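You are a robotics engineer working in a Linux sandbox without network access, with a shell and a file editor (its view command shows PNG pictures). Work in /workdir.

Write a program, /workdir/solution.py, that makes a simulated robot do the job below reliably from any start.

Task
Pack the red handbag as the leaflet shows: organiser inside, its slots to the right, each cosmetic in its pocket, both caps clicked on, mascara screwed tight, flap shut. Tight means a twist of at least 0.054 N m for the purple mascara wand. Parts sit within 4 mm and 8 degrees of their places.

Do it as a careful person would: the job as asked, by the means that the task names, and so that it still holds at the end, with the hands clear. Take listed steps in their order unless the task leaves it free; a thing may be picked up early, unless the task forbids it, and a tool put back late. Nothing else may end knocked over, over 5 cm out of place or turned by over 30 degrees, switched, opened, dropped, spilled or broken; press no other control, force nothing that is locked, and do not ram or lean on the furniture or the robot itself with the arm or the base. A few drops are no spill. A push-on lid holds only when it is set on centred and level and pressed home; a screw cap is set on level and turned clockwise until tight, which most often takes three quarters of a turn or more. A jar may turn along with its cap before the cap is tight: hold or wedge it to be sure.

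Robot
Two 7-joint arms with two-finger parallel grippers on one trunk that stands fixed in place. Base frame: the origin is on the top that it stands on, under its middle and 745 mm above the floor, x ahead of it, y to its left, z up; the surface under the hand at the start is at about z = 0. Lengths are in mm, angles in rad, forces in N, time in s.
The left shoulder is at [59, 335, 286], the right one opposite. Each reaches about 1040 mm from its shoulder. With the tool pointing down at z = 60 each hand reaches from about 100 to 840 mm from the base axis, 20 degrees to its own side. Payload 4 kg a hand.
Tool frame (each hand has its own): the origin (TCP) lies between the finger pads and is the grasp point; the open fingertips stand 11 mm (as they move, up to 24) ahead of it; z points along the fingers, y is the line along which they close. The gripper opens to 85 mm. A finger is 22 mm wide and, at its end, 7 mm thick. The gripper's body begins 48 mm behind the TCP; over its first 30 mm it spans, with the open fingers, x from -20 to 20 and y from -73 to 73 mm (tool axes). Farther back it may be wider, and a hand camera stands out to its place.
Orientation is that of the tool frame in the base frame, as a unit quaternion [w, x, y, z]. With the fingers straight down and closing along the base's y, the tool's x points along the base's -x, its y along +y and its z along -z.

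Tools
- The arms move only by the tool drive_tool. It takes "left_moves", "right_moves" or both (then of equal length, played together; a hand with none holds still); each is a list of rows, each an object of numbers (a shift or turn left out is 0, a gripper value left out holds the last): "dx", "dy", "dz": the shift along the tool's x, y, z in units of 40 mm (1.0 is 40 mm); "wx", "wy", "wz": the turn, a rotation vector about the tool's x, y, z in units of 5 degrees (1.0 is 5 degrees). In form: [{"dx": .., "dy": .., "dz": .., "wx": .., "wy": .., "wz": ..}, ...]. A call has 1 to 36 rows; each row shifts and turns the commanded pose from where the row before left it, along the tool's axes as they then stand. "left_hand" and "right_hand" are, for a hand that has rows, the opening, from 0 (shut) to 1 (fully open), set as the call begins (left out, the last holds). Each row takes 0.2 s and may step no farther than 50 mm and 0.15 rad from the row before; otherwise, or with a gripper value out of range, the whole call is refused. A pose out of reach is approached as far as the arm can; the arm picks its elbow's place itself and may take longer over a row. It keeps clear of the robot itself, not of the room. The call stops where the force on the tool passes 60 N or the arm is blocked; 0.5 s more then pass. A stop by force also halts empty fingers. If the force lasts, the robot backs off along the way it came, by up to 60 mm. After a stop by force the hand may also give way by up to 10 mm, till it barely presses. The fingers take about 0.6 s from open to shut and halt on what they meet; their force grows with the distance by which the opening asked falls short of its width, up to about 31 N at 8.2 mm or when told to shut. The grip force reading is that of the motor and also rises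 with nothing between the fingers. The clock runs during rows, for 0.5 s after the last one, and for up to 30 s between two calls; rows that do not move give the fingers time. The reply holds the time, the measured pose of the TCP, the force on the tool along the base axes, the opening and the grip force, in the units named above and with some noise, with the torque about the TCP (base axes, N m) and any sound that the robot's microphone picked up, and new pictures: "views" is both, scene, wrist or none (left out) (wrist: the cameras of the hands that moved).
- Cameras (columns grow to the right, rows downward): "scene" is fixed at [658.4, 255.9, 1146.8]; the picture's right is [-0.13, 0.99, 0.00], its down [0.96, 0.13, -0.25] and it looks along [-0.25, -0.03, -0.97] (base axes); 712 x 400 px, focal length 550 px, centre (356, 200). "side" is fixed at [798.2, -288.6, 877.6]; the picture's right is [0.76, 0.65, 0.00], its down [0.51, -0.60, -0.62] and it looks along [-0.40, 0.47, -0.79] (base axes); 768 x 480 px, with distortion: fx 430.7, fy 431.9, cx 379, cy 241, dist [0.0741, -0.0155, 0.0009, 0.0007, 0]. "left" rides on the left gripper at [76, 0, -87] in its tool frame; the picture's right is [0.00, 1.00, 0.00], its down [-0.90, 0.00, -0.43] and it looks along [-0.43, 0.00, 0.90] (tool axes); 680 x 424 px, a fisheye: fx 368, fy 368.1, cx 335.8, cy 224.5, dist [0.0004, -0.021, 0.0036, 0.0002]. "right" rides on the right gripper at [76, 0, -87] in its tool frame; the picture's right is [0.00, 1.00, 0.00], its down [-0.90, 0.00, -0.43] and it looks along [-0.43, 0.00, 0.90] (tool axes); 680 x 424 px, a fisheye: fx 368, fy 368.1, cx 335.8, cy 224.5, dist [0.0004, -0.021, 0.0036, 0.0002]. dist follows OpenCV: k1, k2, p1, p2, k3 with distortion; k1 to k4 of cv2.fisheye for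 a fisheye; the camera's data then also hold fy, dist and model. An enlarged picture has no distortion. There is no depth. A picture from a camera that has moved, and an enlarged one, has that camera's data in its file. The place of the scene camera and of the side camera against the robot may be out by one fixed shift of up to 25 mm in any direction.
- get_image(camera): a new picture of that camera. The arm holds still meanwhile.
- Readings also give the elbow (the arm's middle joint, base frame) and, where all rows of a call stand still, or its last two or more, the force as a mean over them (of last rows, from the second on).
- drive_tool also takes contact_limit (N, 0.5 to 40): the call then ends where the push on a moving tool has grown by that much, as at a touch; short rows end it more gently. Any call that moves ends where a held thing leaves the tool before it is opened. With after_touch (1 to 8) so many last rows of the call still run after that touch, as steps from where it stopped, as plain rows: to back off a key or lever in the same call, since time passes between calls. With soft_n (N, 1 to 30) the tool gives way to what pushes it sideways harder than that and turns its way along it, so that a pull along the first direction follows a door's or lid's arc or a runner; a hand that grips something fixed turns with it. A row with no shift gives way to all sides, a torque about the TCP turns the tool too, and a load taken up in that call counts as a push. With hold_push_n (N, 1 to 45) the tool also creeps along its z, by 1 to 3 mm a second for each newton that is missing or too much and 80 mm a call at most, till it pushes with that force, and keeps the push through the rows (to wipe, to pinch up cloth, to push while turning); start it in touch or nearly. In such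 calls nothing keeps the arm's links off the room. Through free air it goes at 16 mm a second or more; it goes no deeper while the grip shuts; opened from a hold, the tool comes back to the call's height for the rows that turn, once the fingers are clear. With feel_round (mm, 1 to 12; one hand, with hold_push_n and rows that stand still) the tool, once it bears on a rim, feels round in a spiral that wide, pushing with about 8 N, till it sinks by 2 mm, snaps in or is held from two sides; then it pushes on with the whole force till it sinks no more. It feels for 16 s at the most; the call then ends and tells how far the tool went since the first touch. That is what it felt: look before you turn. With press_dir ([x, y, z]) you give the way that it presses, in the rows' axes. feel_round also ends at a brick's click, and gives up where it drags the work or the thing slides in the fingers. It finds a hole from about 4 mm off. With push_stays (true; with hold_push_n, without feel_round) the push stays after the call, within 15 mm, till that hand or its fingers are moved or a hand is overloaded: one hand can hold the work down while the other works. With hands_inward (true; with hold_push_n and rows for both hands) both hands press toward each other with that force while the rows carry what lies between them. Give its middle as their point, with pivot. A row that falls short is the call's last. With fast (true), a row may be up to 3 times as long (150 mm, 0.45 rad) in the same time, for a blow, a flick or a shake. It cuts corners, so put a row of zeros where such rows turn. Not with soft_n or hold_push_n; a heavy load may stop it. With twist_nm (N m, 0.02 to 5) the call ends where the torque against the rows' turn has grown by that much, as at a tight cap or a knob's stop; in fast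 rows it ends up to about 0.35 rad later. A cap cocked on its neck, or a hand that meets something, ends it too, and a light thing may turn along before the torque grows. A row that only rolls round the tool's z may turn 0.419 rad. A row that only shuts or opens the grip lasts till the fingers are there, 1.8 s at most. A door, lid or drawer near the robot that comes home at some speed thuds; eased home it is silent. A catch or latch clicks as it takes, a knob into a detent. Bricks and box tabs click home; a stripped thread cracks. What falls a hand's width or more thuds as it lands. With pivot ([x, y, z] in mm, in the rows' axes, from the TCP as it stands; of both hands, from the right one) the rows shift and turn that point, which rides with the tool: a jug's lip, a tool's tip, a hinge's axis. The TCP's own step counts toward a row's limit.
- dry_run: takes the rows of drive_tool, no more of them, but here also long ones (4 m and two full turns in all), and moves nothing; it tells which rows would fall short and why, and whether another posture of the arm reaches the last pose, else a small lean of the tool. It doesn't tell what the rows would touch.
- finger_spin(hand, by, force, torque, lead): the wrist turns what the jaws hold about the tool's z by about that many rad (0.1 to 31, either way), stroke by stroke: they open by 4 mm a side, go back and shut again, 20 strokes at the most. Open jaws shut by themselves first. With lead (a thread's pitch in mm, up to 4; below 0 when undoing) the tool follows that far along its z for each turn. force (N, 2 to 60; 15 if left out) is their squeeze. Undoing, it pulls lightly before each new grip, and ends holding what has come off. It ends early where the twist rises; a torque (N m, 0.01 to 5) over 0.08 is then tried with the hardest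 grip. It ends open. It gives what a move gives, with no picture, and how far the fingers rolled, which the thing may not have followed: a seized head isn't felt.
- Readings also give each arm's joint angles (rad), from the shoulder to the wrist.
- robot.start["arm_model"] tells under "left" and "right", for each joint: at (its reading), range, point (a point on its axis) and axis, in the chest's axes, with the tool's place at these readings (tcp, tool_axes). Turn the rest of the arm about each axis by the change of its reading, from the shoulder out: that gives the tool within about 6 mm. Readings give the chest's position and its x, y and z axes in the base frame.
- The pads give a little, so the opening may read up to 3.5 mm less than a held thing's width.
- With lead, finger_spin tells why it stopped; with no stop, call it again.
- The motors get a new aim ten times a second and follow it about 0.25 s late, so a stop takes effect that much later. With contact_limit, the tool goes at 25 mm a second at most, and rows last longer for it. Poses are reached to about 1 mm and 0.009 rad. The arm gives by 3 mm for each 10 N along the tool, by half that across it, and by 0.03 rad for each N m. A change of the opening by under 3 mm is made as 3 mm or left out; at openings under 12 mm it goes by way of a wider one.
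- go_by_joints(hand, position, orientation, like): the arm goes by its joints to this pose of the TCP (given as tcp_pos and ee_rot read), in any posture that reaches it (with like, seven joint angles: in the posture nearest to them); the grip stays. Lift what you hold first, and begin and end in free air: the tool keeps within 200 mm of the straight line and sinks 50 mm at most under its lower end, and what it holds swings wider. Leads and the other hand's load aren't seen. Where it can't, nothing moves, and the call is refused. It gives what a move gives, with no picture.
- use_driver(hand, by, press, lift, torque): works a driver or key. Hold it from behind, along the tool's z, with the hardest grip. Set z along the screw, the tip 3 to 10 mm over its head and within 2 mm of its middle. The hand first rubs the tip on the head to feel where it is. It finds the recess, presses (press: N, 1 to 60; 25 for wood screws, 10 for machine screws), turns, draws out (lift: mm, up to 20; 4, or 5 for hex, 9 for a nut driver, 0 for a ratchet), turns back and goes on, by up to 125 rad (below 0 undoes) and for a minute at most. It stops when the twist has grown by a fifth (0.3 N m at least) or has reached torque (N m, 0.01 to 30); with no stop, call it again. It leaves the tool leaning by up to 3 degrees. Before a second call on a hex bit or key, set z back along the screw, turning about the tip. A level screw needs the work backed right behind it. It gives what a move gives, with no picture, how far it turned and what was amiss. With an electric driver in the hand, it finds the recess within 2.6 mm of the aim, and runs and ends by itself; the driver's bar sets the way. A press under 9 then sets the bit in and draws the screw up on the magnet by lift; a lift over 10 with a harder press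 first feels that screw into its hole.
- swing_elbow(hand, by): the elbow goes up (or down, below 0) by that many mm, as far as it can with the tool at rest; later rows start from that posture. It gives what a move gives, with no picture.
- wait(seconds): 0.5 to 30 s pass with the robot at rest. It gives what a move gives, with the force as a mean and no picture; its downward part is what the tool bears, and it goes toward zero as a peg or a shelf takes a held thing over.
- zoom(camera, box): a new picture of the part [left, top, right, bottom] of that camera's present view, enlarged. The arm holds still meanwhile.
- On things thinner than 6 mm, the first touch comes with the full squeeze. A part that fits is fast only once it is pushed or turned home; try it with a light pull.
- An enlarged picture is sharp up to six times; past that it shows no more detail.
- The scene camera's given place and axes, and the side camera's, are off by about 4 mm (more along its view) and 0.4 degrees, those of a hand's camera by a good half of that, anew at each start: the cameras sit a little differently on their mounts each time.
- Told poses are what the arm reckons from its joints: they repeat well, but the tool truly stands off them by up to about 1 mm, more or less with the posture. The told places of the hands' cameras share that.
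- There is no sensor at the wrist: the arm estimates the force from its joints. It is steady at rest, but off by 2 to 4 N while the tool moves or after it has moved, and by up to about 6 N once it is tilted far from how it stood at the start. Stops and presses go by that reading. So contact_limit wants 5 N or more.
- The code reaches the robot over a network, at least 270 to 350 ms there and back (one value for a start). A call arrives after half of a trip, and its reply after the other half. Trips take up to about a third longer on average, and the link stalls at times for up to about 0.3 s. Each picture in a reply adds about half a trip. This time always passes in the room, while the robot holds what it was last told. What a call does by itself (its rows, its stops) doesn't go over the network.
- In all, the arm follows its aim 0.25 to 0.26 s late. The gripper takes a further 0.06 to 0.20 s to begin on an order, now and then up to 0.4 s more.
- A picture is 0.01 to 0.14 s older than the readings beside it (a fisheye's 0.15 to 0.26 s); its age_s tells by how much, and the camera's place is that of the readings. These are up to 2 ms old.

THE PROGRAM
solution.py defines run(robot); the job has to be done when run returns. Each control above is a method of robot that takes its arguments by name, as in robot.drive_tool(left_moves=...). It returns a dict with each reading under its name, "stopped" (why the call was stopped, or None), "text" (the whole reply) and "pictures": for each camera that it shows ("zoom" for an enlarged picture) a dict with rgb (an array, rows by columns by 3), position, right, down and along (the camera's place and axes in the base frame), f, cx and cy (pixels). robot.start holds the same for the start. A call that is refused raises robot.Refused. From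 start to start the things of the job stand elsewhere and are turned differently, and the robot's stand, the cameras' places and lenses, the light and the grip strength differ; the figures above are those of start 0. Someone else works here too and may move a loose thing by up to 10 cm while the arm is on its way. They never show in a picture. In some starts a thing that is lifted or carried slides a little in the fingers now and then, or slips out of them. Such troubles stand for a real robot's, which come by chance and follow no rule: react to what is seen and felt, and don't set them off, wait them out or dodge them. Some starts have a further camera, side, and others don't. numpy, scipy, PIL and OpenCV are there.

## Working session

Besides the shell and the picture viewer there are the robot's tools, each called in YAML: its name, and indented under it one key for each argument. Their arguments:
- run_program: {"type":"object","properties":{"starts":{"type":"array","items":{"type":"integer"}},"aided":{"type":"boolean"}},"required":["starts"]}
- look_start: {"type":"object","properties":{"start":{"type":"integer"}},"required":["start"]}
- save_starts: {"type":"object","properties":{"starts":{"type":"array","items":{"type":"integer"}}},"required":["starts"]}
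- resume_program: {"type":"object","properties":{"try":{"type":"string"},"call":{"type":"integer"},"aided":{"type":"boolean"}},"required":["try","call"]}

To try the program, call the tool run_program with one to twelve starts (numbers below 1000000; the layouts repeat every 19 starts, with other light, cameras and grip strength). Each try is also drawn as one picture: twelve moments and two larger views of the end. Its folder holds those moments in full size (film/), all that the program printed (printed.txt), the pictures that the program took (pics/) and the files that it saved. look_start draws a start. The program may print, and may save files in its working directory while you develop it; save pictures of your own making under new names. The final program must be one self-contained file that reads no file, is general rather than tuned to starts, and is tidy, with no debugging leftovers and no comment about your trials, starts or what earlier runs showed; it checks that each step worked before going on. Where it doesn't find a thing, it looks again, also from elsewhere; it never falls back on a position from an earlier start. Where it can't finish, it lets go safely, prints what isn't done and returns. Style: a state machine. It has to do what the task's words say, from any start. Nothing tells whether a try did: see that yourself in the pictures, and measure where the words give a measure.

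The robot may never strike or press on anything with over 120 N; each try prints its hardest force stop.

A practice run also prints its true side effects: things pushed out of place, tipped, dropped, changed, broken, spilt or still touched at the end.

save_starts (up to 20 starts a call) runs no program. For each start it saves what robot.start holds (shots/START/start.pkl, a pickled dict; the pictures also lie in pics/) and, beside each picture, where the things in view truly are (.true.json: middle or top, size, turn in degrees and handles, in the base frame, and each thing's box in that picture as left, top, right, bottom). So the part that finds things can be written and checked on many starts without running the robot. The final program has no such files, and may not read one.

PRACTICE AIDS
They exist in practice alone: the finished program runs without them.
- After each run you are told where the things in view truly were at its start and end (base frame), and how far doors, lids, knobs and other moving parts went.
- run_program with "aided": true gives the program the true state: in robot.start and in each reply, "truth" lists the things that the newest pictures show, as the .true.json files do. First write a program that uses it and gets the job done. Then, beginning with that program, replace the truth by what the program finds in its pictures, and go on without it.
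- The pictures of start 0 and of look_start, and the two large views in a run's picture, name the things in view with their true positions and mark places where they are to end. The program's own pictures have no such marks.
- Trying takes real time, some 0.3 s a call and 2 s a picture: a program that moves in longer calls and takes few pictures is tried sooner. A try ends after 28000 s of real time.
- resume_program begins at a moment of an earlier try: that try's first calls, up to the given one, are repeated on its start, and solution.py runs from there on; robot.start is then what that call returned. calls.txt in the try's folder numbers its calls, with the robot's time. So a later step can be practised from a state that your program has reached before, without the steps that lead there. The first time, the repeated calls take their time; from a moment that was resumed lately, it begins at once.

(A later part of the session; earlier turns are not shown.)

```bash
cd /workdir && cat src/e_hands.py
```

```text
# ---------------------------------------------------------------- hands

PARKS = {"left": Place.hand([420, 560, 400], 0.5), "right": Place.hand([300, -420, 380], -0.3)}
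CRUISE, WIDE, TOUCH = 150.0, 85.0, 6.0


class Hand(Arm):
    """An arm with its camera and its load, which keeps clear of what is known to be on the table."""

    def __init__(self, robot, side, world):
        super().__init__(robot, side)
        picture = robot.start["pictures"][side]
        self.world, self.camera = world, Camera(picture)
        self.lens = self.pose.inverse() @ Place(picture["position"], np.transpose([picture[k] for k in CAMERA_AXES]))
        self.thing, self.hold, self.width, self.parked = None, None, 0.0, False

    def call(self, name, **arguments):
        super().call(name, **arguments)
        if self.thing:
            self.world.places[self.thing] = self.pose @ self.hold
            if self.opening < self.width - 3.0:
                thing, self.thing = self.thing, None
                raise Trouble(f"the {thing.name} slipped out of the fingers")

    def view(self, picture):
        return View(picture, self.camera, [(hand_shape(round(self.opening), False), self.pose)])

    def look(self):
        view = self.view(self.ask("get_image", camera=self.side)["pictures"][self.side])
        self.world.balance(view)
        return view

    def zoom(self, *groups, margin=14):
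        """An enlarged picture of these groups of points."""
        lens = self.pose @ self.lens
        whole = View({**self.camera.picture, "position": lens.origin, **dict(zip(CAMERA_AXES, lens.axes.T))}, self.camera)
        pixels = whole.project(np.concatenate(groups))
        low, high = np.maximum(pixels.min(0) - margin, 0), np.minimum(pixels.max(0) + margin, [whole.width, whole.height])
        if (high - low).min() < 2 * margin:
            return self.look()
        return self.view(self.ask("zoom", camera=self.side, box=[*low.tolist(), *high.tolist()])["pictures"]["zoom"])

    def bulk(self, opening):
        """Points on the hand and its load, in the tool's frame."""
        points = hand_shape(round(opening)).skin
        return np.concatenate([points, self.hold.out(self.thing.skin)]) if self.thing else points

    def room(self, points, *poses):
        return self.world.room(points, poses, [self.thing])

    def cleared(self, pose, opening):
        """The pose, raised until the hand is well clear of everything."""
        while self.room(self.bulk(opening), pose) < 12.0 and pose.origin[2] < 450:
            pose = pose.shifted(15.0 * UP)
        return pose

    def vantage(self, eye, point, psi):
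        """A pose, turned to about psi, that has the camera at eye and the point in the clear part of its picture."""
        for turn in sorted(np.radians(np.arange(-180, 180, 15)), key=abs):
            for lean in (0.3, 0.0, 0.55):
                pose = Place.hand(eye, psi + turn, lean).nudged(np.r_[-self.lens.origin, 0, 0, 0])
                x, y, z = (pose @ self.lens).within(point)
                if abs(x) < 0.7 * z and -0.42 * z < y < 0.15 * z and self.may_reach(pose):
                    if self.room(self.bulk(WIDE), pose, pose.shifted(40 * UP)) > 20.0 and self.reaches(pose):
                        return pose
        return None

    def move(self, *goals, **options):
        if not self.go(*goals, **options):
            raise Trouble(f"the {self.side} hand was held up on its way")

    def travel(self, goal, opening=None):
        """Go up, across at the least height that is clear, and down to the goal."""
        points, start = self.bulk(max(self.opening, opening or 0.0)), self.pose
        for floor in np.arange(CRUISE, 400.0, 25.0):
            first, second = (end.shifted(max(0.0, floor - end.out(points)[:, 2].min()) * UP) for end in (start, goal))
            if self.room(points, first, *self.between(first, second, 30.0)) > 12.0:
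                break
        if self.off(first) > 3.0:
            self.go(first)
        self.parked = False
        if not self.go(second, opening=opening):
            if self.reading["stopped"]:
                raise Trouble(f"the {self.side} hand was stopped on its way")
            high = second.raised_to(max(second.origin[2], 340.0))
            self.go(self.pose.raised_to(high.origin[2]))
            self.jump(high if self.reaches(high) else second)
            self.move(second)
        if self.off(goal) > 3.0:
            self.move(goal)

    def withdraw(self):
        """Let go of what isn't carried, and get out and up from wherever the hand is."""
        if self.lift > TOUCH:
            self.ease()
        if not self.thing and self.read("gripper_force") > 5.0:
            self.grip(self.opening + 6.0)
        lowest = self.pose.out(self.bulk(self.opening))[:, 2].min()
        if lowest < CRUISE:
            out = self.pose if self.thing else self.pose.backed(40.0)
            self.go(out, out.raised_to(max(out.origin[2], self.pose.origin[2] + CRUISE - lowest)), step=25.0)

    def park(self):
        if not self.parked:
            if self.pose.origin[2] < 370:
                self.go(self.pose.raised_to(380.0))
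            self.jump(PARKS[self.side])
            self.parked = True

    def feel(self, goal, step=4.0):
        """Move to the goal, but stop at a touch; tell how far short of it the hand ended."""
        self.go(goal, step=step, contact_limit=TOUCH)
        return float(np.linalg.norm(self.pose.origin - goal.origin))

    def take(self, thing, width):
        """Shut the jaws on the thing."""
        if not width - 4.5 < self.grip(0.0) < width + 2.5:
            self.grip(width + 10.0)
            raise Trouble(f"the {thing.name} is not between the fingers")
        self.thing, self.width = thing, self.opening
        self.hold = self.pose.inverse() @ self.world.places[thing]

    def release(self, spare):
        self.thing = None
        self.grip(self.width + spare)

    def check_hold(self, view):
        """Find where the load now sits between the pads, in case it has slid or tilted."""
        thing, pads = self.thing, self.pose.backed(7.0 - tip_reach(self.width))
        spread, best = [3.0, 1.5, 3.0, 0.015, 0.08, 0.02], (0.3, self.hold)
        patches = self.world.patches([view], thing, self.pose @ self.hold)
        for slide, tilt in ((0, 0), (6, 0), (12, 0), (3, -0.14), (3, 0.14), (3, -0.3), (3, 0.3)):
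            guess = pads.nudged([0, 0, slide, 0, tilt, 0]) @ pads.inverse() @ self.pose @ self.hold
            place, share = self.world.fit([view], thing, guess, pads, spread)
            score = (share + self.world.agreement(patches, place, 0.0)) / 2 - 0.03 * (slide > 0)
            best = max(best, (score, self.pose.inverse() @ place), key=lambda entry: entry[0])
        self.hold = best[1]
        self.world.places[thing] = self.pose @ self.hold

    def roll(self, angle, **options):
        rows = int(np.ceil(abs(angle) / 0.33))
        return self.drive([[0, 0, 0, 0, 0, angle / rows]] * rows + [np.zeros(6)], **options)

    def rewind(self):
        """Roll anticlockwise to near the wrist's stop; gives the stroke that is then free."""
        self.roll(self.sign * self.read("joint angles")[6] - 2.3)
        return 4.6

    def bear(self, force):
        """Push along the fingers with this force."""
        self.drive([np.zeros(6)] * 6, hold_push_n=force)

    def ease(self):
        """Take the push off."""
        self.drive([[0, 0, -0.32 * max(self.lift, 0.0) - 1.0, 0, 0, 0], np.zeros(6), np.zeros(6)])


# ---------------------------------------------------------------- grasps

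class Grasp:
    """A way to hold a thing: the hand's pose, the width between the pads and how awkward it is."""

    def __init__(self, pose, width, cost, direct=False):
        self.pose, self.width, self.cost, self.direct = pose, width, cost, direct
        self.hand = self.opening = self.way_out = self.landing = None


def standing_grasps(thing, place, psi):
    """From above or at a lean; psi is the turn that the hand will have when it packs the thing."""
    round_ = isinstance(thing, Turned)
    for number, (point, turn, width) in enumerate(thing.holds):
        tips = place.out(thing.middle) + about_z(place.yaw) @ (np.array(point, float) - thing.middle)
        for extra in np.radians(np.arange(-180, 180, 15)) if round_ else (0.0, np.pi):
            for lean in np.radians([0, -9, 9, -18, 18, -30, 30, -45, 45]):
                pose = Place.hand(tips, (psi if round_ else place.yaw + turn) + extra, lean).backed(tip_reach(width))
                direct = upright(place) and number == 0 and lean == 0 and (round_ or extra == 0)
                yield Grasp(pose, width, 0.1 * abs(extra) + (0.0 if direct else 2.0 + 0.3 * number + abs(lean)), direct)


def lying_grasps(thing, place):
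    """Across its body, leaning toward its head so that it can be stood up; or, for a plain tube, by its ends."""
    body = max(thing.solids, key=lambda solid: solid.half.prod())
    floor, axis = place.out(thing.corners)[:, 2].min(), bearing(place.axis)
    round_ = isinstance(thing, Turned)
    if round_:
        floor = place.out(thing.middle)[2] - thing.half[0]
    width = 2 * body.half[0 if round_ or abs(place.axes[2, 0]) < 0.5 else 1]
    tips = place.out(max(11.0, body.place.origin[2] - 5.0) * UP)
    for side, sign in ((0.0, -1.0), (np.pi, 1.0)):
        for lean in np.radians([45, 36, 54, 28, 15, 0]):
            for tilt in np.radians([0, -10, 10, -20, 20] if round_ else [0]):
                pose = Place(tips, rotvec(tilt * place.axis) @ Place.hand(tips, axis + side, sign * lean).axes)
                pose = pose.backed(tip_reach(width))
                low = min(pose.out(hand_shape(round(w), False).skin)[:, 2].min() for w in (width, width + 8))
                deeper = min(4.0, (low - floor - 2.0) / -pose.axis[2])
                if deeper > -1.5:
                    yield Grasp(pose.backed(-deeper), width, 2.0 + abs(lean - np.pi / 4) + 2 * abs(tilt))
    if round_ and len(thing.sections) == 1:
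        for side in (-QUARTER, QUARTER):
            for aside in (0.0, -3.5, 3.5, -7.0, 7.0):
                tips = at_height(place.out(thing.middle), floor + 3.0) + aside * heading(axis + side)
                yield Grasp(Place.hand(tips, axis + side).backed(tip_reach(thing.length)), thing.length, 2.5 + 0.05 * abs(aside))


class Planner:
    """Chooses how a thing is taken up and, where it can't be packed from that grasp, where it is set down first."""

    HOVER = 70.0

    def __init__(self, world, hands):
        self.world, self.hands = world, hands

    def plan(self, thing, place, limit=np.inf):
        """The least awkward grasp that works, or None."""
        psi = self.world.places[BAG].yaw + thing.holds[0][1]
        grasps = lying_grasps(thing, place) if lying(place) else standing_grasps(thing, place, psi)
        options = [(grasp, hand) for grasp in grasps for hand in self.hands]
        costs = [grasp.cost + (hand is not self.hands[0]) * (1.0 + 2.0 * grasp.direct) for grasp, hand in options]
        best = None
        for number in np.argsort(costs):
            if costs[number] >= limit:
                break
            grasp, hand = options[number]
            grasp = Grasp(grasp.pose, grasp.width, costs[number], grasp.direct and hand is self.hands[0])
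            if self.work_out(grasp, hand, thing, place, limit):
                best, limit = grasp, grasp.cost
        return best

    def work_out(self, grasp, hand, thing, place, limit):
        """Fill in the grasp's details and tell whether it can be done at less than this cost."""
        pose, hover = grasp.pose, grasp.pose.backed(self.HOVER)
        if not hand.may_reach(pose):
            return False
        way_in = [pose.backed(back) for back in (8.0, 35.0)] + [hover.shifted(up * UP) for up in (0, 45, 90, 140)]
        rooms = {}
        for spare in (14.0, 8.0):
            opening = min(WIDE, grasp.width + spare)
            skin = hand_shape(round(opening)).skin
            if self.world.room(skin, [pose], [thing]) > 1.0:
                rooms[opening] = min(self.world.room(skin, way_in, [thing], 8.0), spare / 2 + 1.0)
        if not rooms:
            return False
        grasp.hand, grasp.opening = hand, max(rooms, key=rooms.get)
        grasp.cost += 0.03 * (8.0 - rooms[grasp.opening]) ** 2 + 0.5 * max(0.0, abs(hand.twist(pose)) - 2.0)
        if rooms[grasp.opening] < 1.5 or grasp.cost >= limit:
            return False
        hold = pose.inverse() @ place
        grasp.way_out = self.way_out(thing, grasp, hold)
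        if grasp.way_out is None or not hand.reaches(pose, hover, grasp.way_out[-1]):
            return False
        grasp.cost += 0.5 * (len(grasp.way_out) > 1)
        if not grasp.direct:
            grasp.landing = self.landing(hand, thing, hold, grasp.width, [np.eye(3)])
            if grasp.landing is None and not upright(place) and grasp.cost + 2.5 < limit:
                grasp.cost += 2.5
                turns = [0.0] if lying(place) else [-QUARTER, QUARTER]
                tilts = [rotvec(turn * pose.axes[:, 1]) @ place.axes for turn in turns]
                grasp.landing = self.landing(hand, thing, hold, grasp.width, tilts)
        return (grasp.direct or grasp.landing is not None) and grasp.cost < limit

    def way_out(self, thing, grasp, hold):
        """Poses that lead straight up with the load, or first sideways from under what overhangs it."""
        hand, load = hand_shape(round(grasp.width)).skin, hold.out(thing.skin)
        rise = CRUISE - grasp.pose.out(np.concatenate([hand, load]))[:, 2].min()
        slides = [length * heading(a * np.pi / 4) for length in (50.0, 110.0) for a in range(8)]
        for slide in [None] + slides:
            low = [] if slide is None else [grasp.pose.shifted(5.0 * UP + share * slide) for share in (0.0, 0.3, 0.65, 1.0)]
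            high = [([grasp.pose] + low)[-1].shifted(up * UP) for up in np.linspace(15.0, rise, 7)]
            if (self.world.room(hand, low + high, [thing], 2.0) > 1.5 and self.world.room(load, low[1:], [thing], 2.0) > 0.5
                    and self.world.room(load, high, [thing, BOARD, STAND], 2.0) > 1.5):
                return low[:1] + low[-1:] + high[-1:]
        return None

    def spots(self, thing):
        """A few points on the board with much room round them."""
        board = self.world.places[BOARD]
        holes, found = board.out(list(RESTS.values())), []
        points = board.out(np.mgrid[-120:121:20, -340:341:20, BOARD_TOP:BOARD_TOP + 1].reshape(3, -1).T)
        rooms = [min(self.world.clearance(p + np.outer([10, 60, 120, 190], UP), [thing, BOARD], 90.0),
                     self.world.inside_board(p) + 20.0, np.linalg.norm((holes - p)[:, :2], axis=1).min() + 10.0)
                 - 0.02 * apart(p, self.world.places[thing].origin) for p in points]
        for number in np.argsort(rooms)[::-1]:
            if len(found) < 4 and rooms[number] > 30.0 and all(apart(points[number], p) > 70.0 for p in found):
                found.append(points[number])
        return found

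    def landing(self, hand, thing, hold, width, tilts):
        """A place on the board, with one of these tilts, where the hand can leave the thing nearer to being packed."""
        skin, yaw = hand_shape(round(min(WIDE, width + 14.0))).skin, self.world.places[BAG].yaw
        if hold.axis[2] > 0.0 and any(tilt[2, 2] > 0.9 for tilt in tilts):
            return None
        for spot in self.spots(thing):
            places = [self.world.resting(thing, about_z(yaw + turn) @ tilt, spot, BOARD_TOP)
                      for tilt in tilts for turn in np.radians(np.arange(0, 360, 20))]
            for place in sorted(places, key=lambda p: abs(hand.twist(p @ hold.inverse()))):
                pose = place @ hold.inverse()
                around = [pose.shifted(up * UP) for up in (12, 50, 100, 150)] + [pose.backed(back) for back in (30, 60)]
                if (hand.may_reach(pose) and self.world.room(skin, [pose], [thing]) > 1.0
                        and self.world.room(skin, around, [thing], 10.0) > 9.0
                        and self.world.room(thing.skin, [place.shifted(up * UP) for up in (15, 60, 110)], [thing], 12.0) > 10.0
                        and hand.reaches(pose, around[3], around[-1]) and self.plan(thing, place, 1.0 if upright(place) else 4.0)):
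                    return place
        return None
```

```bash
cd /workdir && cat src/f_job.py
```

```text
# ---------------------------------------------------------------- the job

ORDER = (ORGANISER, PERFUME, MASCARA, LIPSTICK, PERFUME_CAP, LIPSTICK_CAP, WAND, COMPACT, CARTON, SERUM)
# Points in the board's frame from over which the board and the table round it can be seen.
SWEEP = [(20, 60, 0), (70, -290, 0), (-170, -250, 0), (-190, -110, 0), (210, -60, 0), (-60, -470, 0), (210, 260, 0),
         (-90, 330, 0), (-240, 130, 0)]
FOUND, TRIES = 0.55, 8


class State(Enum):
    SURVEY, CALIBRATE, CHOOSE, FIND, GRASP, SET_DOWN, INSERT, PRESS, SCREW, CHECK, CENTRE, SHUT, RECOVER, LEAVE, END = range(15)


class Job:
    """The state machine: each state has a method of its name, which gives the next state or raises Trouble."""

    def __init__(self, robot):
        self.robot = robot
        self.world = World([Arm(robot, side).shoulder for side in PARKS])
        self.places = self.world.places
        self.hands = [Hand(robot, side, self.world) for side in PARKS]
        self.planner = Planner(self.world, self.hands)
        self.hand, self.thing, self.plan = self.hands[0], ORGANISER, None
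        self.views, self.sure, self.packed = [], set(), []
        self.calibrated = self.closed = False
        self.failed, self.troubles = None, 0

    def run(self):
        state = State.SURVEY
        while state is not State.END:
            try:
                state = getattr(self, state.name.lower())()
            except Trouble as trouble:
                print(f"{state.name.lower()}: {trouble}")
                if state is not State.RECOVER:
                    self.failed = state
                self.troubles += 1
                state = State.RECOVER if self.troubles < TRIES else State.LEAVE
        undone = [thing.name for thing in ORDER if thing not in self.packed] + ["flap"] * (not self.closed)
        print(f"Not done: {', '.join(undone)}." if undone else "The handbag is packed and shut.")

    # ------------------------------------------------------------ places

    def seat(self, thing):
        """Where the thing belongs."""
        if thing is ORGANISER:
            return self.places[BAG].shifted(BAG_FLOOR * UP)
        if thing in POCKETS:
            return self.places[ORGANISER] @ Place([0.0, POCKETS[thing], POCKET_FLOOR])
        body, height = SEATS[thing]
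        return self.seat(body).shifted(height * UP)

    @staticmethod
    def entry(thing):
        """How far over its seat the thing first meets what it goes into or onto."""
        if thing in SEATS:
            return SEATS[thing][0].length - SEATS[thing][1]
        return RIM - BAG_FLOOR if thing is ORGANISER else DECK - POCKET_FLOOR

    def place_organiser(self, place):
        self.places[ORGANISER] = place
        self.places.update({thing: self.seat(thing) for thing in self.packed if thing is not ORGANISER})

    def outline(self, thing):
        return self.places[thing].out(thing.corners)

    # ------------------------------------------------------------ looking

    def use(self, hand):
        if hand is not self.hand:
            self.hand.park()
            self.hand = hand
        return hand

    def regard(self, point, eyes, psi=None, hands=None):
        """Bring a hand's camera to one of the eyes to see the point; gives that hand, or None."""
        for hand in hands or sorted(self.hands, key=lambda hand: hand is not self.hand):
            for eye in eyes:
                pose = hand.vantage(eye, point, hand.radial(point) + hand.twist(hand.pose) if psi is None else psi)
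                if pose:
                    self.use(hand).travel(pose, None if hand.thing else WIDE)
                    return hand
        return None

    def overlook(self, point, psi=None, hands=None, height=440.0):
        """A picture from high over the point, in a list that is empty where no hand gets there."""
        eyes = [at_height(point, z) + aside for z in (height, height + 60.0)
                for aside in [0.0] + [70.0 * heading(k * QUARTER) for k in range(4)]]
        hand = self.regard(at_height(point, 30.0), eyes, psi, hands)
        return [hand.look()] if hand else []

    def sight_bag(self, guesses):
        """Find the bag from over each of these places in turn."""
        self.places.pop(BAG, None)
        for guess in guesses:
            if not self.calibrated:
                self.hands.sort(key=lambda hand: apart(hand.shoulder, guess.origin))
            views = self.overlook(guess.out([15, 40, 0]), guess.yaw, self.hands[:1], 480.0)
            place, score = self.world.search(views, BAG)
            if score > FOUND:
                self.places[BAG] = place
                return views
        raise Trouble("the handbag is not to be seen")

    def hunt(self, missing, views, points, likely=()):
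        """Search the views for the missing things, and look from over these points until all are found."""
        newest = len(views)
        for point in [None] + points:
            if point is not None:
                more = self.overlook(point)
                views, newest = views + more, len(more)
            results = {}
            while missing and newest:
                results.update({thing: self.world.search(views, thing, likely, newest) for thing in missing if thing not in results})
                best = max(results, key=lambda thing: results[thing][1])
                if results[best][1] < FOUND:
                    break
                self.places[best] = results[best][0]
                missing.remove(best)
                results = {thing: result for thing, result in results.items() if thing.colour != best.colour}
            if not missing:
                break

    def inspect(self, thing, likely):
        """Make sure of a loose thing's place and posture from two sides."""
        place = self.places[thing]
        middle, views = place.out(thing.middle), []
        axis = bearing(place.axis) if lying(place) else self.hand.radial(middle) + QUARTER
        for side in (axis, axis + np.pi):
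            eyes = [middle + distance * (np.sin(slope) * heading(side + aside) + np.cos(slope) * UP)
                    for slope in (0.6, 0.35) for aside in (0.0, -0.45, 0.45, -0.9, 0.9) for distance in (290.0, 400.0)]
            eyes = [eye for eye in eyes if self.world.visible(eye, place.out(thing.corners), [thing]).mean() > 0.7]
            hand = self.regard(middle, eyes)
            if hand:
                views.append(hand.zoom(middle + (thing.radius + 35.0) * np.r_[np.eye(3), -np.eye(3)]))
        place, score = self.world.search(views, thing, likely)
        if views and score < FOUND:
            del self.places[thing]
            raise Trouble(f"the {thing.name} is not where it seemed to be")
        if views:
            self.places[thing] = self.world.oriented(views, thing, self.world.refit(views, thing, place)[0])

    def confirm(self, view, thing, least_share=0.2):
        """Refine the thing's place from a close picture."""
        place, share = self.world.refit([view], thing, self.places[thing], (6.0, 3.0, 1.5, 0.7))
        if share < least_share or self.world.borne_out([view], thing, place) < 0.45:
            raise Trouble(f"the {thing.name} is no longer where it was")
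        if thing is ORGANISER:
            self.place_organiser(place)
        self.places[thing] = place

    # ------------------------------------------------------------ states that look

    def survey(self):
        """Find the bag, the board and every thing, first where the board has a place for it."""
        guesses = []
        for hand in self.hands:
            hand.park()
        for name in {"scene", "side"} & set(self.robot.start["pictures"]):
            picture = self.hand.ask("get_image", camera=name)["pictures"][name]
            guesses.append(self.world.search([View(picture, Camera(picture))], BAG))
        guesses = [place for place, score in sorted(guesses, key=lambda guess: -guess[1]) if score > 0.3]
        self.views = self.sight_bag(guesses + [Place([380.0, y, 0.0]) for y in (300.0, 0.0, -300.0)])
        board = self.places[BOARD] = self.places[BAG] @ Place([-10.0, 0.0, 0.0])
        self.views += self.overlook(board.out(SWEEP[1]), board.yaw)
        board = self.places[BOARD] = self.world.refit(self.views, BOARD, board, (8.0, 4.0, 2.0, 1.0))[0]
        self.places.update({thing: board @ Place(rest) for thing, rest in RESTS.items()})
        self.sure = {thing for thing in ORDER[1:] if self.world.borne_out(self.views, thing, self.places[thing]) > 0.45}
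        missing = [thing for thing in ORDER if thing not in self.sure]
        for thing in missing:
            self.places.pop(thing, None)
        self.hunt(missing, self.views, list(board.out(SWEEP[2:])))
        return State.CALIBRATE if ORGANISER in self.places else State.FIND

    def calibrate(self):
        """Learn how the working hand's camera sits on its mount, from three sides of the organiser."""
        hand, place, views = self.use(self.hands[0]), self.places[ORGANISER], []
        for twist in (1.3, 0.0, -1.3):
            psi = hand.radial(place.origin) + twist
            hand.travel(hand.cleared(Place.hand(place.origin + 208.0 * UP - 40.0 * heading(psi), psi), WIDE), WIDE)
            views.append(hand.zoom(place.out(ORGANISER.corners), margin=25))
            if self.world.borne_out(views[-1:], ORGANISER, place, 15.0) < 0.6:
                raise Trouble("the organiser is no longer where it was")
        place = self.world.search(views[1:2], ORGANISER, [place])[0]
        place, share = self.world.refit(views, ORGANISER, place, (6.0, 4.0, 2.0, 1.0, 0.6), [3.0] * 3 + [0.006] * 3)
        if share < 0.6:
            hand.camera.mount[:] = 0.0
            raise Trouble("the pictures of the organiser do not agree")
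        self.places[ORGANISER], self.calibrated = place, True
        views = [view for view in self.views if view.camera is hand.camera]
        for thing in (BAG, BOARD):
            self.places[thing] = self.world.refit(views, thing, self.places[thing], (5.0, 2.5, 1.2))[0]
        self.places.update({thing: self.places[BOARD] @ Place(RESTS[thing]) for thing in self.sure | {STAND}})
        self.sure.add(ORGANISER)
        return State.CHOOSE

    def choose(self):
        self.troubles = 0
        self.thing = next((thing for thing in ORDER if thing not in self.packed), None)
        if self.thing is None:
            return State.SHUT
        return State.GRASP if self.thing in self.sure else State.FIND

    def find(self):
        """Find the thing anew: near where it was, then all over the table."""
        thing, board = self.thing, self.places[BOARD]
        likely = [board @ Place(RESTS[thing])] * (thing in RESTS) if thing in RESTS else []
        likely += [self.seat(thing)] * (self.failed is not None)
        if self.failed is not None or thing not in self.places:
            last = self.places.pop(thing, self.hand.pose).origin
            points = sorted(board.out(SWEEP), key=lambda point: apart(point, last))
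            self.hunt([thing], [], [last] + points, likely)
        if thing not in self.places:
            raise Trouble(f"the {thing.name} is not to be seen")
        if not self.calibrated:
            return State.CALIBRATE
        seat, place = self.seat(thing), self.places[thing]
        if upright(place) and np.linalg.norm(place.origin - seat.origin) < (12.0 if thing is ORGANISER else 5.0):
            return self.after_insertion()
        self.inspect(thing, likely)
        self.sure.add(thing)
        return State.GRASP

    def check(self):
        """See that the thing sits in its place."""
        thing, hand = self.thing, self.use(self.hands[0])
        seat = self.seat(thing)
        self.places[thing] = seat
        if thing is not ORGANISER:
            hand.travel(hand.cleared(Place.hand(at_height(seat.origin, 215.0), seat.yaw + thing.holds[0][1]), WIDE), WIDE)
            view = hand.zoom(self.outline(ORGANISER), self.outline(thing))
            self.confirm(view, ORGANISER)
            self.places[thing] = seat = self.seat(thing)
            if self.world.borne_out([view], thing, seat, 1.5) < 0.45:
                raise Trouble(f"the {thing.name} is not in its place")
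            self.packed.append(thing)
        return State.CENTRE if thing in (ORGANISER, WAND, SERUM) else State.CHOOSE

    # ------------------------------------------------------------ states that handle

    def grasp(self):
        thing = self.thing
        place = self.places[thing]
        if isinstance(thing, Slab) and upright(place) and np.cos(place.yaw - self.places[BAG].yaw) < 0:
            place = self.places[thing] = Place.level(place.origin, place.yaw + np.pi)
        plan = self.plan = self.planner.plan(thing, place)
        if plan is None:
            raise Trouble(f"no hand can get at the {thing.name}")
        hand = self.use(plan.hand)
        hand.travel(plan.pose.backed(Planner.HOVER), plan.opening)
        view = hand.zoom(self.outline(thing), margin=25)
        self.confirm(view, thing)
        correction = self.places[thing] @ place.inverse()
        pose = correction @ plan.pose
        hand.move(pose.backed(30.0), step=20.0)
        if hand.feel(pose) > 2.5:
            raise Trouble(f"the fingers met something on their way to the {thing.name}")
        hand.take(thing, plan.width)
        hand.move(*[correction @ pose for pose in plan.way_out], step=20.0)
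        return State.INSERT if plan.direct else State.SET_DOWN

    def set_down(self):
        """Leave the thing on a free part of the board, from where it can be taken up better."""
        thing, hand, landing = self.thing, self.hand, self.plan.landing
        hand.travel(landing.shifted(35.0 * UP) @ hand.hold.inverse())
        hand.check_hold(hand.zoom(self.outline(thing), margin=40))
        hand.move(landing.shifted(12.0 * UP) @ hand.hold.inverse(), step=15.0)
        hand.feel(landing.shifted(-4.0 * UP) @ hand.hold.inverse(), 2.0)
        hand.release(12.0)
        self.places[thing] = landing
        hand.move(hand.pose.backed(60.0), step=20.0)
        return State.GRASP

    def over(self, target, height):
        """The hand's pose that has its load this high over the target."""
        hand, goal = self.hand, target.shifted(height * UP)
        if isinstance(hand.thing, Turned):
            turn = target.yaw + hand.thing.holds[0][1] - (goal @ hand.hold.inverse()).psi
            goal = Place(goal.origin, about_z(turn) @ goal.axes)
        return goal @ hand.hold.inverse()

    def line_up(self):
        """Bring the load down to just over its place, with an eye on both; gives that place."""
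        thing, hand, entry = self.thing, self.hand, self.entry(self.thing)
        if thing is ORGANISER:
            hand.travel(hand.cleared(self.over(self.seat(thing) @ Place([-60.0, 0.0, 0.0]), 147.0), hand.opening))
            view = hand.zoom(self.outline(thing), self.places[BAG].out(BAG.rim[0]))
            hand.check_hold(view)
            self.confirm(view, BAG)
            hand.move(hand.pose.shifted(self.places[BAG].axes @ [60.0, 0.0, 0.0]))
            return self.seat(thing)
        hand.travel(self.over(self.seat(thing), CRUISE - self.seat(thing).origin[2]))
        view = hand.zoom(self.outline(thing), self.outline(ORGANISER))
        hand.check_hold(view)
        self.confirm(view, ORGANISER)
        hand.move(self.over(self.seat(thing), entry + 20.0), step=20.0)
        target = self.seat(thing)
        view = hand.zoom(self.outline(thing), target.out(np.array([[-35, -45, 25], [35, 45, 25], [35, -45, 25], [-35, 45, 25]])))
        hand.check_hold(view)
        place, share = self.world.refit([view], ORGANISER, self.places[ORGANISER], (2.0, 1.0, 0.6))
        if share > 0.4:
            self.place_organiser(place)
        return self.seat(thing)

    def insert(self):
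        """Lower the organiser into the bag, a part into its pocket, or a cap or the wand onto its body."""
        thing, hand, entry = self.thing, self.hand, self.entry(self.thing)
        target = self.line_up()
        for gap in (10.0, 3.0):
            hand.move(self.over(target, entry + gap), step=10.0)
        goal = self.over(target, -3.0)
        lowest = (97.0 if isinstance(thing, Slab) else 94.0) + tip_reach(hand.width)
        hand.feel(goal.raised_to(max(goal.origin[2], lowest)), 3.0)
        if self.places[thing].origin[2] - target.origin[2] > (entry - 7.0 if thing in POCKETS else 10.0):
            raise Trouble(f"the {thing.name} does not go in")
        hand.release(20.0 if thing is ORGANISER else 4.5)
        self.places[thing] = target
        hand.move(hand.pose.raised_to(CRUISE + 25.0), step=20.0)
        return self.after_insertion()

    def after_insertion(self):
        return State.SCREW if self.thing is WAND else State.PRESS if self.thing in SEATS else State.CHECK

    def tips_at(self, thing, height, opening=0.0):
        """The hand as it is turned, upright, with its fingertips this high over the top of the seated thing."""
        return Place.hand(self.seat(thing).out((thing.length + height + tip_reach(opening)) * UP), self.hand.pose.psi)

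    def proud(self, thing):
        """How far the shut fingertips are over where the top of the seated thing should be."""
        return self.hand.pose.origin[2] - self.tips_at(thing, 0.0).origin[2]

    def touch_top(self, thing):
        """Set the shut fingertips on the thing's top."""
        self.hand.move(self.tips_at(thing, 9.0), step=15.0, opening=0.0)
        self.hand.feel(self.tips_at(thing, -3.0), 2.0)
        if not -1.9 < self.proud(thing) < 7.0:
            raise Trouble(f"the top of the {thing.name} is not felt where it should be")

    def press(self):
        """Press a cap home with the fingertips until it clicks."""
        thing, hand = self.thing, self.use(self.hands[0])
        seat = self.seat(thing)
        hand.travel(Place.hand(at_height(seat.origin, CRUISE + 25.0), seat.yaw + thing.holds[0][1]))
        hand.grip(0.0)
        self.touch_top(thing)
        for force in (18.0, 30.0):
            if not hand.heard("snap", "click"):
                hand.bear(force)
        home = hand.heard("snap", "click") or self.proud(thing) < 0.5
        hand.withdraw()
        if not home:
            raise Trouble(f"the {thing.name} has not clicked on")
        return State.CHECK

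    def screw(self):
        """Run the wand down between the pads, then tighten it under a push that keeps the tube from turning."""
        hand = self.use(self.hands[0])
        seat = self.seat(WAND)
        hand.travel(Place.hand(at_height(seat.origin, CRUISE + 25.0), seat.yaw + WAND.holds[0][1]), 24.0)
        for _ in range(5):
            stroke = hand.rewind()
            for height in (-7.0, -9.0):
                hand.move(self.tips_at(WAND, height, 16.0), step=15.0)
            if abs(hand.grip(0.0) - WAND.holds[0][2]) > 3.5:
                raise Trouble("the wand is not between the fingers")
            hand.bear(8.0)
            hand.roll(stroke, hold_push_n=8.0)
            hand.ease()
            hand.grip(24.0)
            hand.move(self.tips_at(WAND, -6.0, 16.0), step=10.0)
        hand.move(self.tips_at(WAND, 14.0), step=15.0)
        hand.grip(0.0)
        for _ in range(5):
            stroke = hand.rewind()
            self.touch_top(WAND)
            hand.bear(26.0)
            before = self.proud(WAND)
            hand.roll(stroke, hold_push_n=26.0)
            tight = before - self.proud(WAND) < 0.6 and self.proud(WAND) < 1.0
            hand.ease()
            hand.move(self.tips_at(WAND, 14.0), step=15.0)
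            if tight:
                return State.CHECK
        raise Trouble("the wand does not come tight")

    def centre(self):
        """Measure the organiser against the bag, and shift it by its tab until it sits in the middle."""
        hand = self.use(self.hands[0])
        for _ in range(4):
            bag = self.places[BAG]
            hand.travel(hand.cleared(Place.hand(bag.out([-35.0, 0.0, 250.0]), bag.yaw, 0.25), WIDE), WIDE)
            view = hand.zoom(bag.out(BAG.rim[0]), self.outline(ORGANISER))
            self.confirm(view, BAG)
            self.confirm(view, ORGANISER, 0.35)
            place, seat = self.places[ORGANISER], self.seat(ORGANISER)
            if np.linalg.norm((place.out(ORGANISER.corners) - seat.out(ORGANISER.corners)), axis=1).max() < 2.0:
                self.packed += [ORGANISER] * (ORGANISER not in self.packed)
                return State.CHOOSE
            tab = Place.hand([0.0, 0.0, ORGANISER.length - 8.0 + tip_reach(10.0)], 0.0)
            hand.travel((place @ tab).backed(25.0), 17.0)
            if hand.feel(place @ tab, 3.0) > 2.0 or abs(hand.grip(0.0) - 9.0) > 3.5:
                raise Trouble("the organiser's tab is not between the fingers")
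            hand.move(seat @ place.inverse() @ hand.pose, step=1.0)
            hand.grip(15.0)
            self.place_organiser(seat)
        raise Trouble("the organiser does not stay in the middle of the bag")

    def shut(self):
        """Lever the flap up by its lip and over its hinge, and see and hear that it has caught."""
        hand = self.use(self.hands[0])
        aside = max((-70.0, 70.0), key=lambda y: apart(self.places[BAG].out([-150.0, y, 0.0]), hand.shoulder))
        path = []
        for angle in np.radians(np.arange(176, 73, -2)):
            along, down = FLAP_LONG + 11.0 * abs(np.cos(angle)), np.interp(np.degrees(angle), [55, 90, 172], [62, 44, 26])
            path.append(Place.hand(HINGE + rotvec([0, -angle, 0]) @ [along, aside, -down], 0.0).backed(tip_reach(50.0)))
        hand.travel(self.places[BAG] @ path[0].backed(90.0), 50.0)
        self.confirm(hand.look(), BAG)
        bag = self.places[BAG]
        hand.move(bag @ path[0].backed(55.0))
        if hand.feel(bag @ path[0], 5.0) > 3.0:
            raise Trouble("the fingers met something behind the flap")
        hand.follow([bag @ pose for pose in path[1:]], rest=8)
        clicked = hand.heard("click")
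        hand.move(hand.pose.raised_to(330.0))
        del self.places[BAG]
        views = self.overlook(bag.origin, bag.yaw, [hand])
        self.closed = self.world.borne_out(views, SHUT_BAG, bag) > max(0.6, self.world.borne_out(views, BAG, bag)) and clicked
        self.places[BAG] = bag
        if not self.closed:
            raise Trouble("the flap has not caught")
        return State.LEAVE

    # ------------------------------------------------------------ ways out

    def recover(self):
        """Get clear, look at the bag again, and go back to the state that fits what is now held and known."""
        hand = self.hand
        hand.withdraw()
        if self.failed is State.SURVEY:
            return State.SURVEY
        if self.failed in (State.INSERT, State.PRESS, State.SCREW, State.CHECK, State.CENTRE, State.SHUT):
            bag = self.places[BAG]
            try:
                views = self.sight_bag([bag, self.places[BOARD]])
            finally:
                self.places.setdefault(BAG, bag)
            if ORGANISER in self.packed:
                guess = self.places[BAG] @ bag.inverse() @ self.places[ORGANISER]
                self.place_organiser(guess)
                self.place_organiser(self.world.refit(views, ORGANISER, guess, (8.0, 4.0, 2.0, 1.0))[0])
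        if hand.thing:
            return State.INSERT if self.plan.direct else State.SET_DOWN
        if self.failed is State.SHUT or self.failed is State.CENTRE and self.thing in self.packed:
            return self.failed
        return State.FIND

    def leave(self):
        """Put down what is still held, and take both hands away."""
        hand = self.hand
        try:
            hand.withdraw()
            if hand.thing:
                spot = self.planner.spots(hand.thing)[0]
                landing = self.world.resting(hand.thing, self.places[hand.thing].axes, spot, BOARD_TOP)
                hand.travel(landing.shifted(20.0 * UP) @ hand.hold.inverse())
                hand.feel(landing.shifted(-4.0 * UP) @ hand.hold.inverse(), 2.0)
                hand.release(12.0)
                hand.withdraw()
            hand.park()
        except Trouble as trouble:
            print(f"leave: {trouble}")
        return State.END


def run(robot):
    Job(robot).run()
```

```bash
cd /workdir && cat dev/hooks.py dev/tr.py dev/dv.py /tmp/p1.py solution.py
```

```text
"""dev only: run the job with logging"""
import sys; sys.path.insert(0,'/workdir/dev')
import time,traceback
exec(open('/workdir/dev/tr.py').read())
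def wrap_log(cls,name,fmt):
    f=getattr(cls,name)
    def g(self,*a,**k):
        t0=time.process_time(); r=f(self,*a,**k); m=fmt(self,r,*a,**k)
        if m: log('   ',name,m,'(%.1fs)'%(time.process_time()-t0))
        return r
    setattr(cls,name,g)
DEPTH=[0]
def quiet(cls,name):
    f=getattr(cls,name)
    def g(self,*a,**k):
        DEPTH[0]+=1
        try: return f(self,*a,**k)
        finally: DEPTH[0]-=1
    setattr(cls,name,g)
ROBOT=[None]; OV=[0]
def tr(th):
    t=ROBOT[0].truth.get(NAMES.get(th)) if ROBOT[0] else None
    return '' if not t else 'TRUE %s %s t%s'%(t['centre'],t['yaw'],t['tilt'])
def draw(W,view,pairs,tag):
    g=[]
    for th,pl in pairs: g+=W.outline(th,pl,view,True)
    im=overlay(view,g); cv2.putText(im,tag,(5,20),0,.6,(0,255,255),2); cv2.imwrite('ov%03d.jpg'%OV[0],im); OV[0]+=1
    return 'ov%03d'%(OV[0]-1)
for n in ('search','oriented'): quiet(World,n)
quiet(Planner,'plan')
wrap_log(World,'search',lambda W,r,views,th,*a,**k:'%s -> %s %.2f %s'%(th.name,show(th,r[0]),r[1],tr(th)))
wrap_log(World,'refit',lambda W,r,views,th,g,*a,**k:None if DEPTH[0] else '%s share %.2f moved %s %s %s'%(show(th,r[0]),r[1],(r[0].origin-g.origin).round(1),tr(th),draw(W,views[-1],[(th,r[0])],'%s %.2f'%(th.name,r[1])) if views else ''))
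wrap_log(World,'borne_out',lambda W,r,views,th,*a,**k:None if DEPTH[0] else '%s %.2f'%(th.name,r))
wrap_log(World,'hollowness',lambda W,r,view,th,pl:'%s %s %s'%(th.name,r,draw(W,view,[(th,pl)],'hollow')))
def plan_text(P,r,th,pl,*a):
    if DEPTH[0]: return
    if r is None: return 'none'
    return '%s %s cost %.2f direct %s tcp %s psi %.0f axis %s open %.0f out %d landing %s'%(th.name,r.hand.side,r.cost,r.direct,r.pose.origin.round(),np.degrees(r.pose.psi),r.pose.axis.round(2),r.opening,len(r.way_out),show(th,r.landing))
wrap_log(Planner,'plan',plan_text)
_ch=Hand.check_hold
def check_hold(self,view):
    old=self.hold; t0=time.process_time(); _ch(self,view); th=self.thing; pl=self.pose@self.hold
    sh=self.world.fit([view],th,pl,self.pose,[.01,0,0,0,0,0],(.6,))[1]; ag=self.world.borne_out([view],th,pl,0.) if 0 else self.world.agreement(self.world.patches([view],th,pl),pl,0.)
    log('    hold',th.name,'shift',(self.hold.origin-old.origin).round(1),'turn',np.degrees(unrot(self.hold.axes@old.axes.T)).round(1),'share %.2f agree %.2f'%(sh,ag),pl.out(th.middle).round(1),tr(th),draw(self.world,view,[(th,pl)],'hold'),'(%.1fs)'%(time.process_time()-t0))
Hand.check_hold=check_hold
def state_hook(name):
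    f=getattr(Job,name)
    def g(self):
        log('==',name.upper(),self.thing and self.thing.name,'call',ROBOT[0].n,'t',ROBOT[0].last['t'])
        ROBOT[0].snap(self,name)
        if STOP and STOP(self,name): raise SystemExit
        try: return f(self)
        except Trouble as e: log('!! TROUBLE',e); raise
    setattr(Job,name,g)
STOP=None
for st in State:
    if st is not State.END: state_hook(st.name.lower())
def snap(s,job,name):
    d=dict(state=name,call=s.n,places={th.name:(pl.origin,pl.axes) for th,pl in job.places.items()},cams={h.side:(h.camera.mount.copy(),h.camera.grey,h.camera.balanced,h.parked) for h in job.hands},
      packed=[t.name for t in job.packed],sure=[t.name for t in job.sure],thing=job.thing and job.thing.name,hand=job.hand.side,calibrated=job.calibrated,
      hold=job.hand.thing and (job.hand.hold.origin,job.hand.hold.axes,job.hand.width))
    with open('states.pkl','ab') as f: pickle.dump(d,f)
Log.snap=snap
def dev_run(robot):
    robot=ROBOT[0]=Log(robot)
    try: Job(robot).run()
    except SystemExit: pass
    except Exception: log(traceback.format_exc()); print(traceback.format_exc()[-900:])
    log('END t',robot.last['t'],'calls',robot.n,'cpu %.0f'%time.process_time())
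import sys; sys.path.insert(0,'/workdir/dev')
from dv import *
exec(source(*globals().get('PARTS','abcde')))
rad=np.radians
NAMES={LIPSTICK:'gold lipstick',MASCARA:'purple mascara',PERFUME:'teal perfume spray',SERUM:'orange serum bottle',LIPSTICK_CAP:'gold lipstick cap',PERFUME_CAP:'teal perfume cap',WAND:'purple mascara wand',CARTON:'pink highlighter carton',COMPACT:'black blusher compact',ORGANISER:'beige organiser',BAG:'red handbag',BOARD:'white work board',STAND:'steel wand stand'}
def true_places(T):
    P={}
    for th,n in NAMES.items():
        t=T.get(n)
        if t and t['tilt']<30: P[th]=Place.level([*t['centre'][:2],0 if th is BAG else t['foot_top_z'][0]],rad(t['yaw']-90))
    return P
def tool_of(p):
    r=p['reading']; c=p['cam']; w,x,y,z=r[c+'_ee_rot']
    return Place(r[c+'_tcp_pos'],Rotation.from_quat([x,y,z,w]).as_matrix())
def view_of(p,cam): return View(p,cam,[(hand_shape(round(p['reading'][p['cam']+'_opening']),False),tool_of(p))])
def show(th,pl): return 'None' if pl is None else '%s %s %s'%(th.name,pl.out(th.middle).round(1),('LY %.0f'%np.degrees(bearing(pl.axis)) if lying(pl) else round(np.degrees(pl.yaw),1)))
"""dev helpers: wraps robot to log calls"""
import sys,pickle,numpy as np,glob,os
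np.set_printoptions(precision=2,suppress=True,linewidth=220)
def extra(r):
    keep=[l for l in r['text'].split('\n') if not l.startswith(('t:','left_','right_','chest','left joints','right joints','stops so far'))]
    return ' | '.join(keep)
def log(*a):
    with open('log.txt','a') as f: print(*a,file=f)
class Log:
    def __init__(s,robot,verbose=True):
        s.r=robot; s.start=dict(robot.start); s.Refused=robot.Refused; s.n=0; s.k=0; s.truth={}; s.v=verbose
        if 'arm_model' not in s.start: s.start['arm_model']=pickle.load(open('/workdir/shots/0/start.pkl','rb'))['arm_model']
        s.upd(robot.start); s.last=robot.start
    def upd(s,r):
        for t in r.get('truth') or []: s.truth[t['name']]=t
    def __getattr__(s,name):
        def f(**k):
            r=getattr(s.r,name)(**k); s.n+=1; s.upd(r)
            if 'left_tcp_pos' in r: s.last=r
            if name in('zoom','get_image'):
                pic=dict(list(r['pictures'].values())[0]); pic['cam']=k['camera']; pic['truth']=r.get('truth'); pic['reading']={a:v for a,v in s.last.items() if a not in('pictures','truth','text')}
                import cv2
                pic['png']=cv2.imencode('.png',pic.pop('rgb'))[1]
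                pickle.dump(pic,open('shot%03d.pkl'%s.k,'wb'))
                if s.v: log(' #%d shot %d'%(s.n,s.k),k['camera'],extra(r)[-80:] if 'heard' in r['text'] else '')
                s.k+=1
            elif s.v and name!='dry_run':
                h=k.get('hand') or ('right' if 'right_moves' in k else 'left')
                o={a:(round(v,2) if isinstance(v,float) else v) for a,v in k.items() if not a.endswith('_moves') and a not in('position','orientation','like','hand')}
                log(' #%d'%s.n,name[:5],h[0],len(k.get(h+'_moves',[])),o or '',r[h+'_tcp_pos'],'F',r[h+'_contact_force'],'op',r[h+'_opening'],r['stopped'] or '',extra(r),'t',r['t'])
            return r
        return f
def source(*parts):
    return '\n\n'.join(open(f).read() for f in sorted(glob.glob('/workdir/src/*.py')) if not parts or f.split('/')[-1][0] in parts)
def folder(run,start=None): return glob.glob('/workdir/runs/%03d_start%s'%(run,'*' if start is None else start))[0]
def load(run,i,start=None):
    import cv2
    p=pickle.load(open(folder(run,start)+'/shot%03d.pkl'%i,'rb'))
    if 'png' in p: p['rgb']=cv2.imdecode(p.pop('png'),1)
    return p
def overlay(view,groups,s=1.0,gain=1.3):
    import cv2
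    im=np.clip(255*(view.picture['rgb'][...,::-1]/255.)**(1/gain),0,255).astype(np.uint8)
    im=cv2.resize(im,None,fx=s,fy=s,interpolation=cv2.INTER_CUBIC if s>=1 else cv2.INTER_AREA)
    for g in groups:
        px=(view.project(g[0])+.5)*s-.5
        for (x,y),v in zip(px,g[4]):
            if abs(x)<5000 and abs(y)<5000 and v: cv2.circle(im,(int(x*16),int(y*16)),14,(0,255,0),-1,cv2.LINE_AA,4)
    return im
def sheet(ims,cols,out='/workdir/my/a.png'):
    import cv2
    h=max(i.shape[0] for i in ims); w=max(i.shape[1] for i in ims)
    I=[cv2.copyMakeBorder(i,0,h-i.shape[0],0,w-i.shape[1],0) for i in ims]
    while len(I)%cols: I.append(I[0]*0)
    cv2.imwrite(out,np.vstack([np.hstack(I[k:k+cols]) for k in range(0,len(I),cols)]))
exec(open('/workdir/dev/tr.py').read())
import time,json
class R:
    class Refused(Exception): pass
HEAD={(0,LIPSTICK_CAP):-6,(2,LIPSTICK_CAP):-2,(4,LIPSTICK):-3,(4,LIPSTICK_CAP):107,(5,PERFUME):168,(7,LIPSTICK_CAP):-5,(9,LIPSTICK_CAP):2,(12,LIPSTICK_CAP):-90,(13,LIPSTICK_CAP):-88,(16,LIPSTICK_CAP):-1,(18,LIPSTICK_CAP):90,(15,PERFUME):-16,(18,PERFUME):2}
for s in map(int,sys.argv[1:]):
    r=R(); r.start=pickle.load(open('/workdir/shots/%d/start.pkl'%s,'rb')); J=Job(r); T={}
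    for f in glob.glob('/workdir/shots/%d/pics/*.true.json'%s):
        d=json.load(open(f))
        for t in (d if isinstance(d,list) else d.get('things',d)): T[t['name']]=t
    P=true_places(T); P[BOARD]=P[BAG]@Place([-10,0,0]); J.places.update(P); del J.places[ORGANISER]; J.places[ORGANISER]=P[ORGANISER]
    for th in ORDER:
        t=T.get(NAMES[th])
        if t is None: continue
        opts=[P[th]] if th in P else [World.resting(th,about_z(rad(HEAD[s,th]+90+f))@FLAT,np.array(t['centre']),0.) for f in (0,180)]
        for pl in opts:
            J.places[th]=pl
            for k in range(3):
                t0=time.time(); r_=J.planner.plan(th,pl)
                if r_ is None or not r_.direct or r_.cost>0.3 and k==0: print(s,k,show(th,pl),'->','NONE' if r_ is None else '%s cost %.2f direct %s psi %.0f axis %s open %.0f w %.0f out %d landing %s'%(r_.hand.side,r_.cost,r_.direct,np.degrees(r_.pose.psi),r_.pose.axis.round(2),r_.opening,r_.width,len(r_.way_out),show(th,r_.landing)),'%.1fs'%(time.time()-t0),flush=True)
                if r_ is None or r_.direct: break
                pl=J.places[th]=r_.landing
        J.places[th]=J.seat(th)
exec(open('/workdir/dev/hooks.py').read())
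run=dev_run
```

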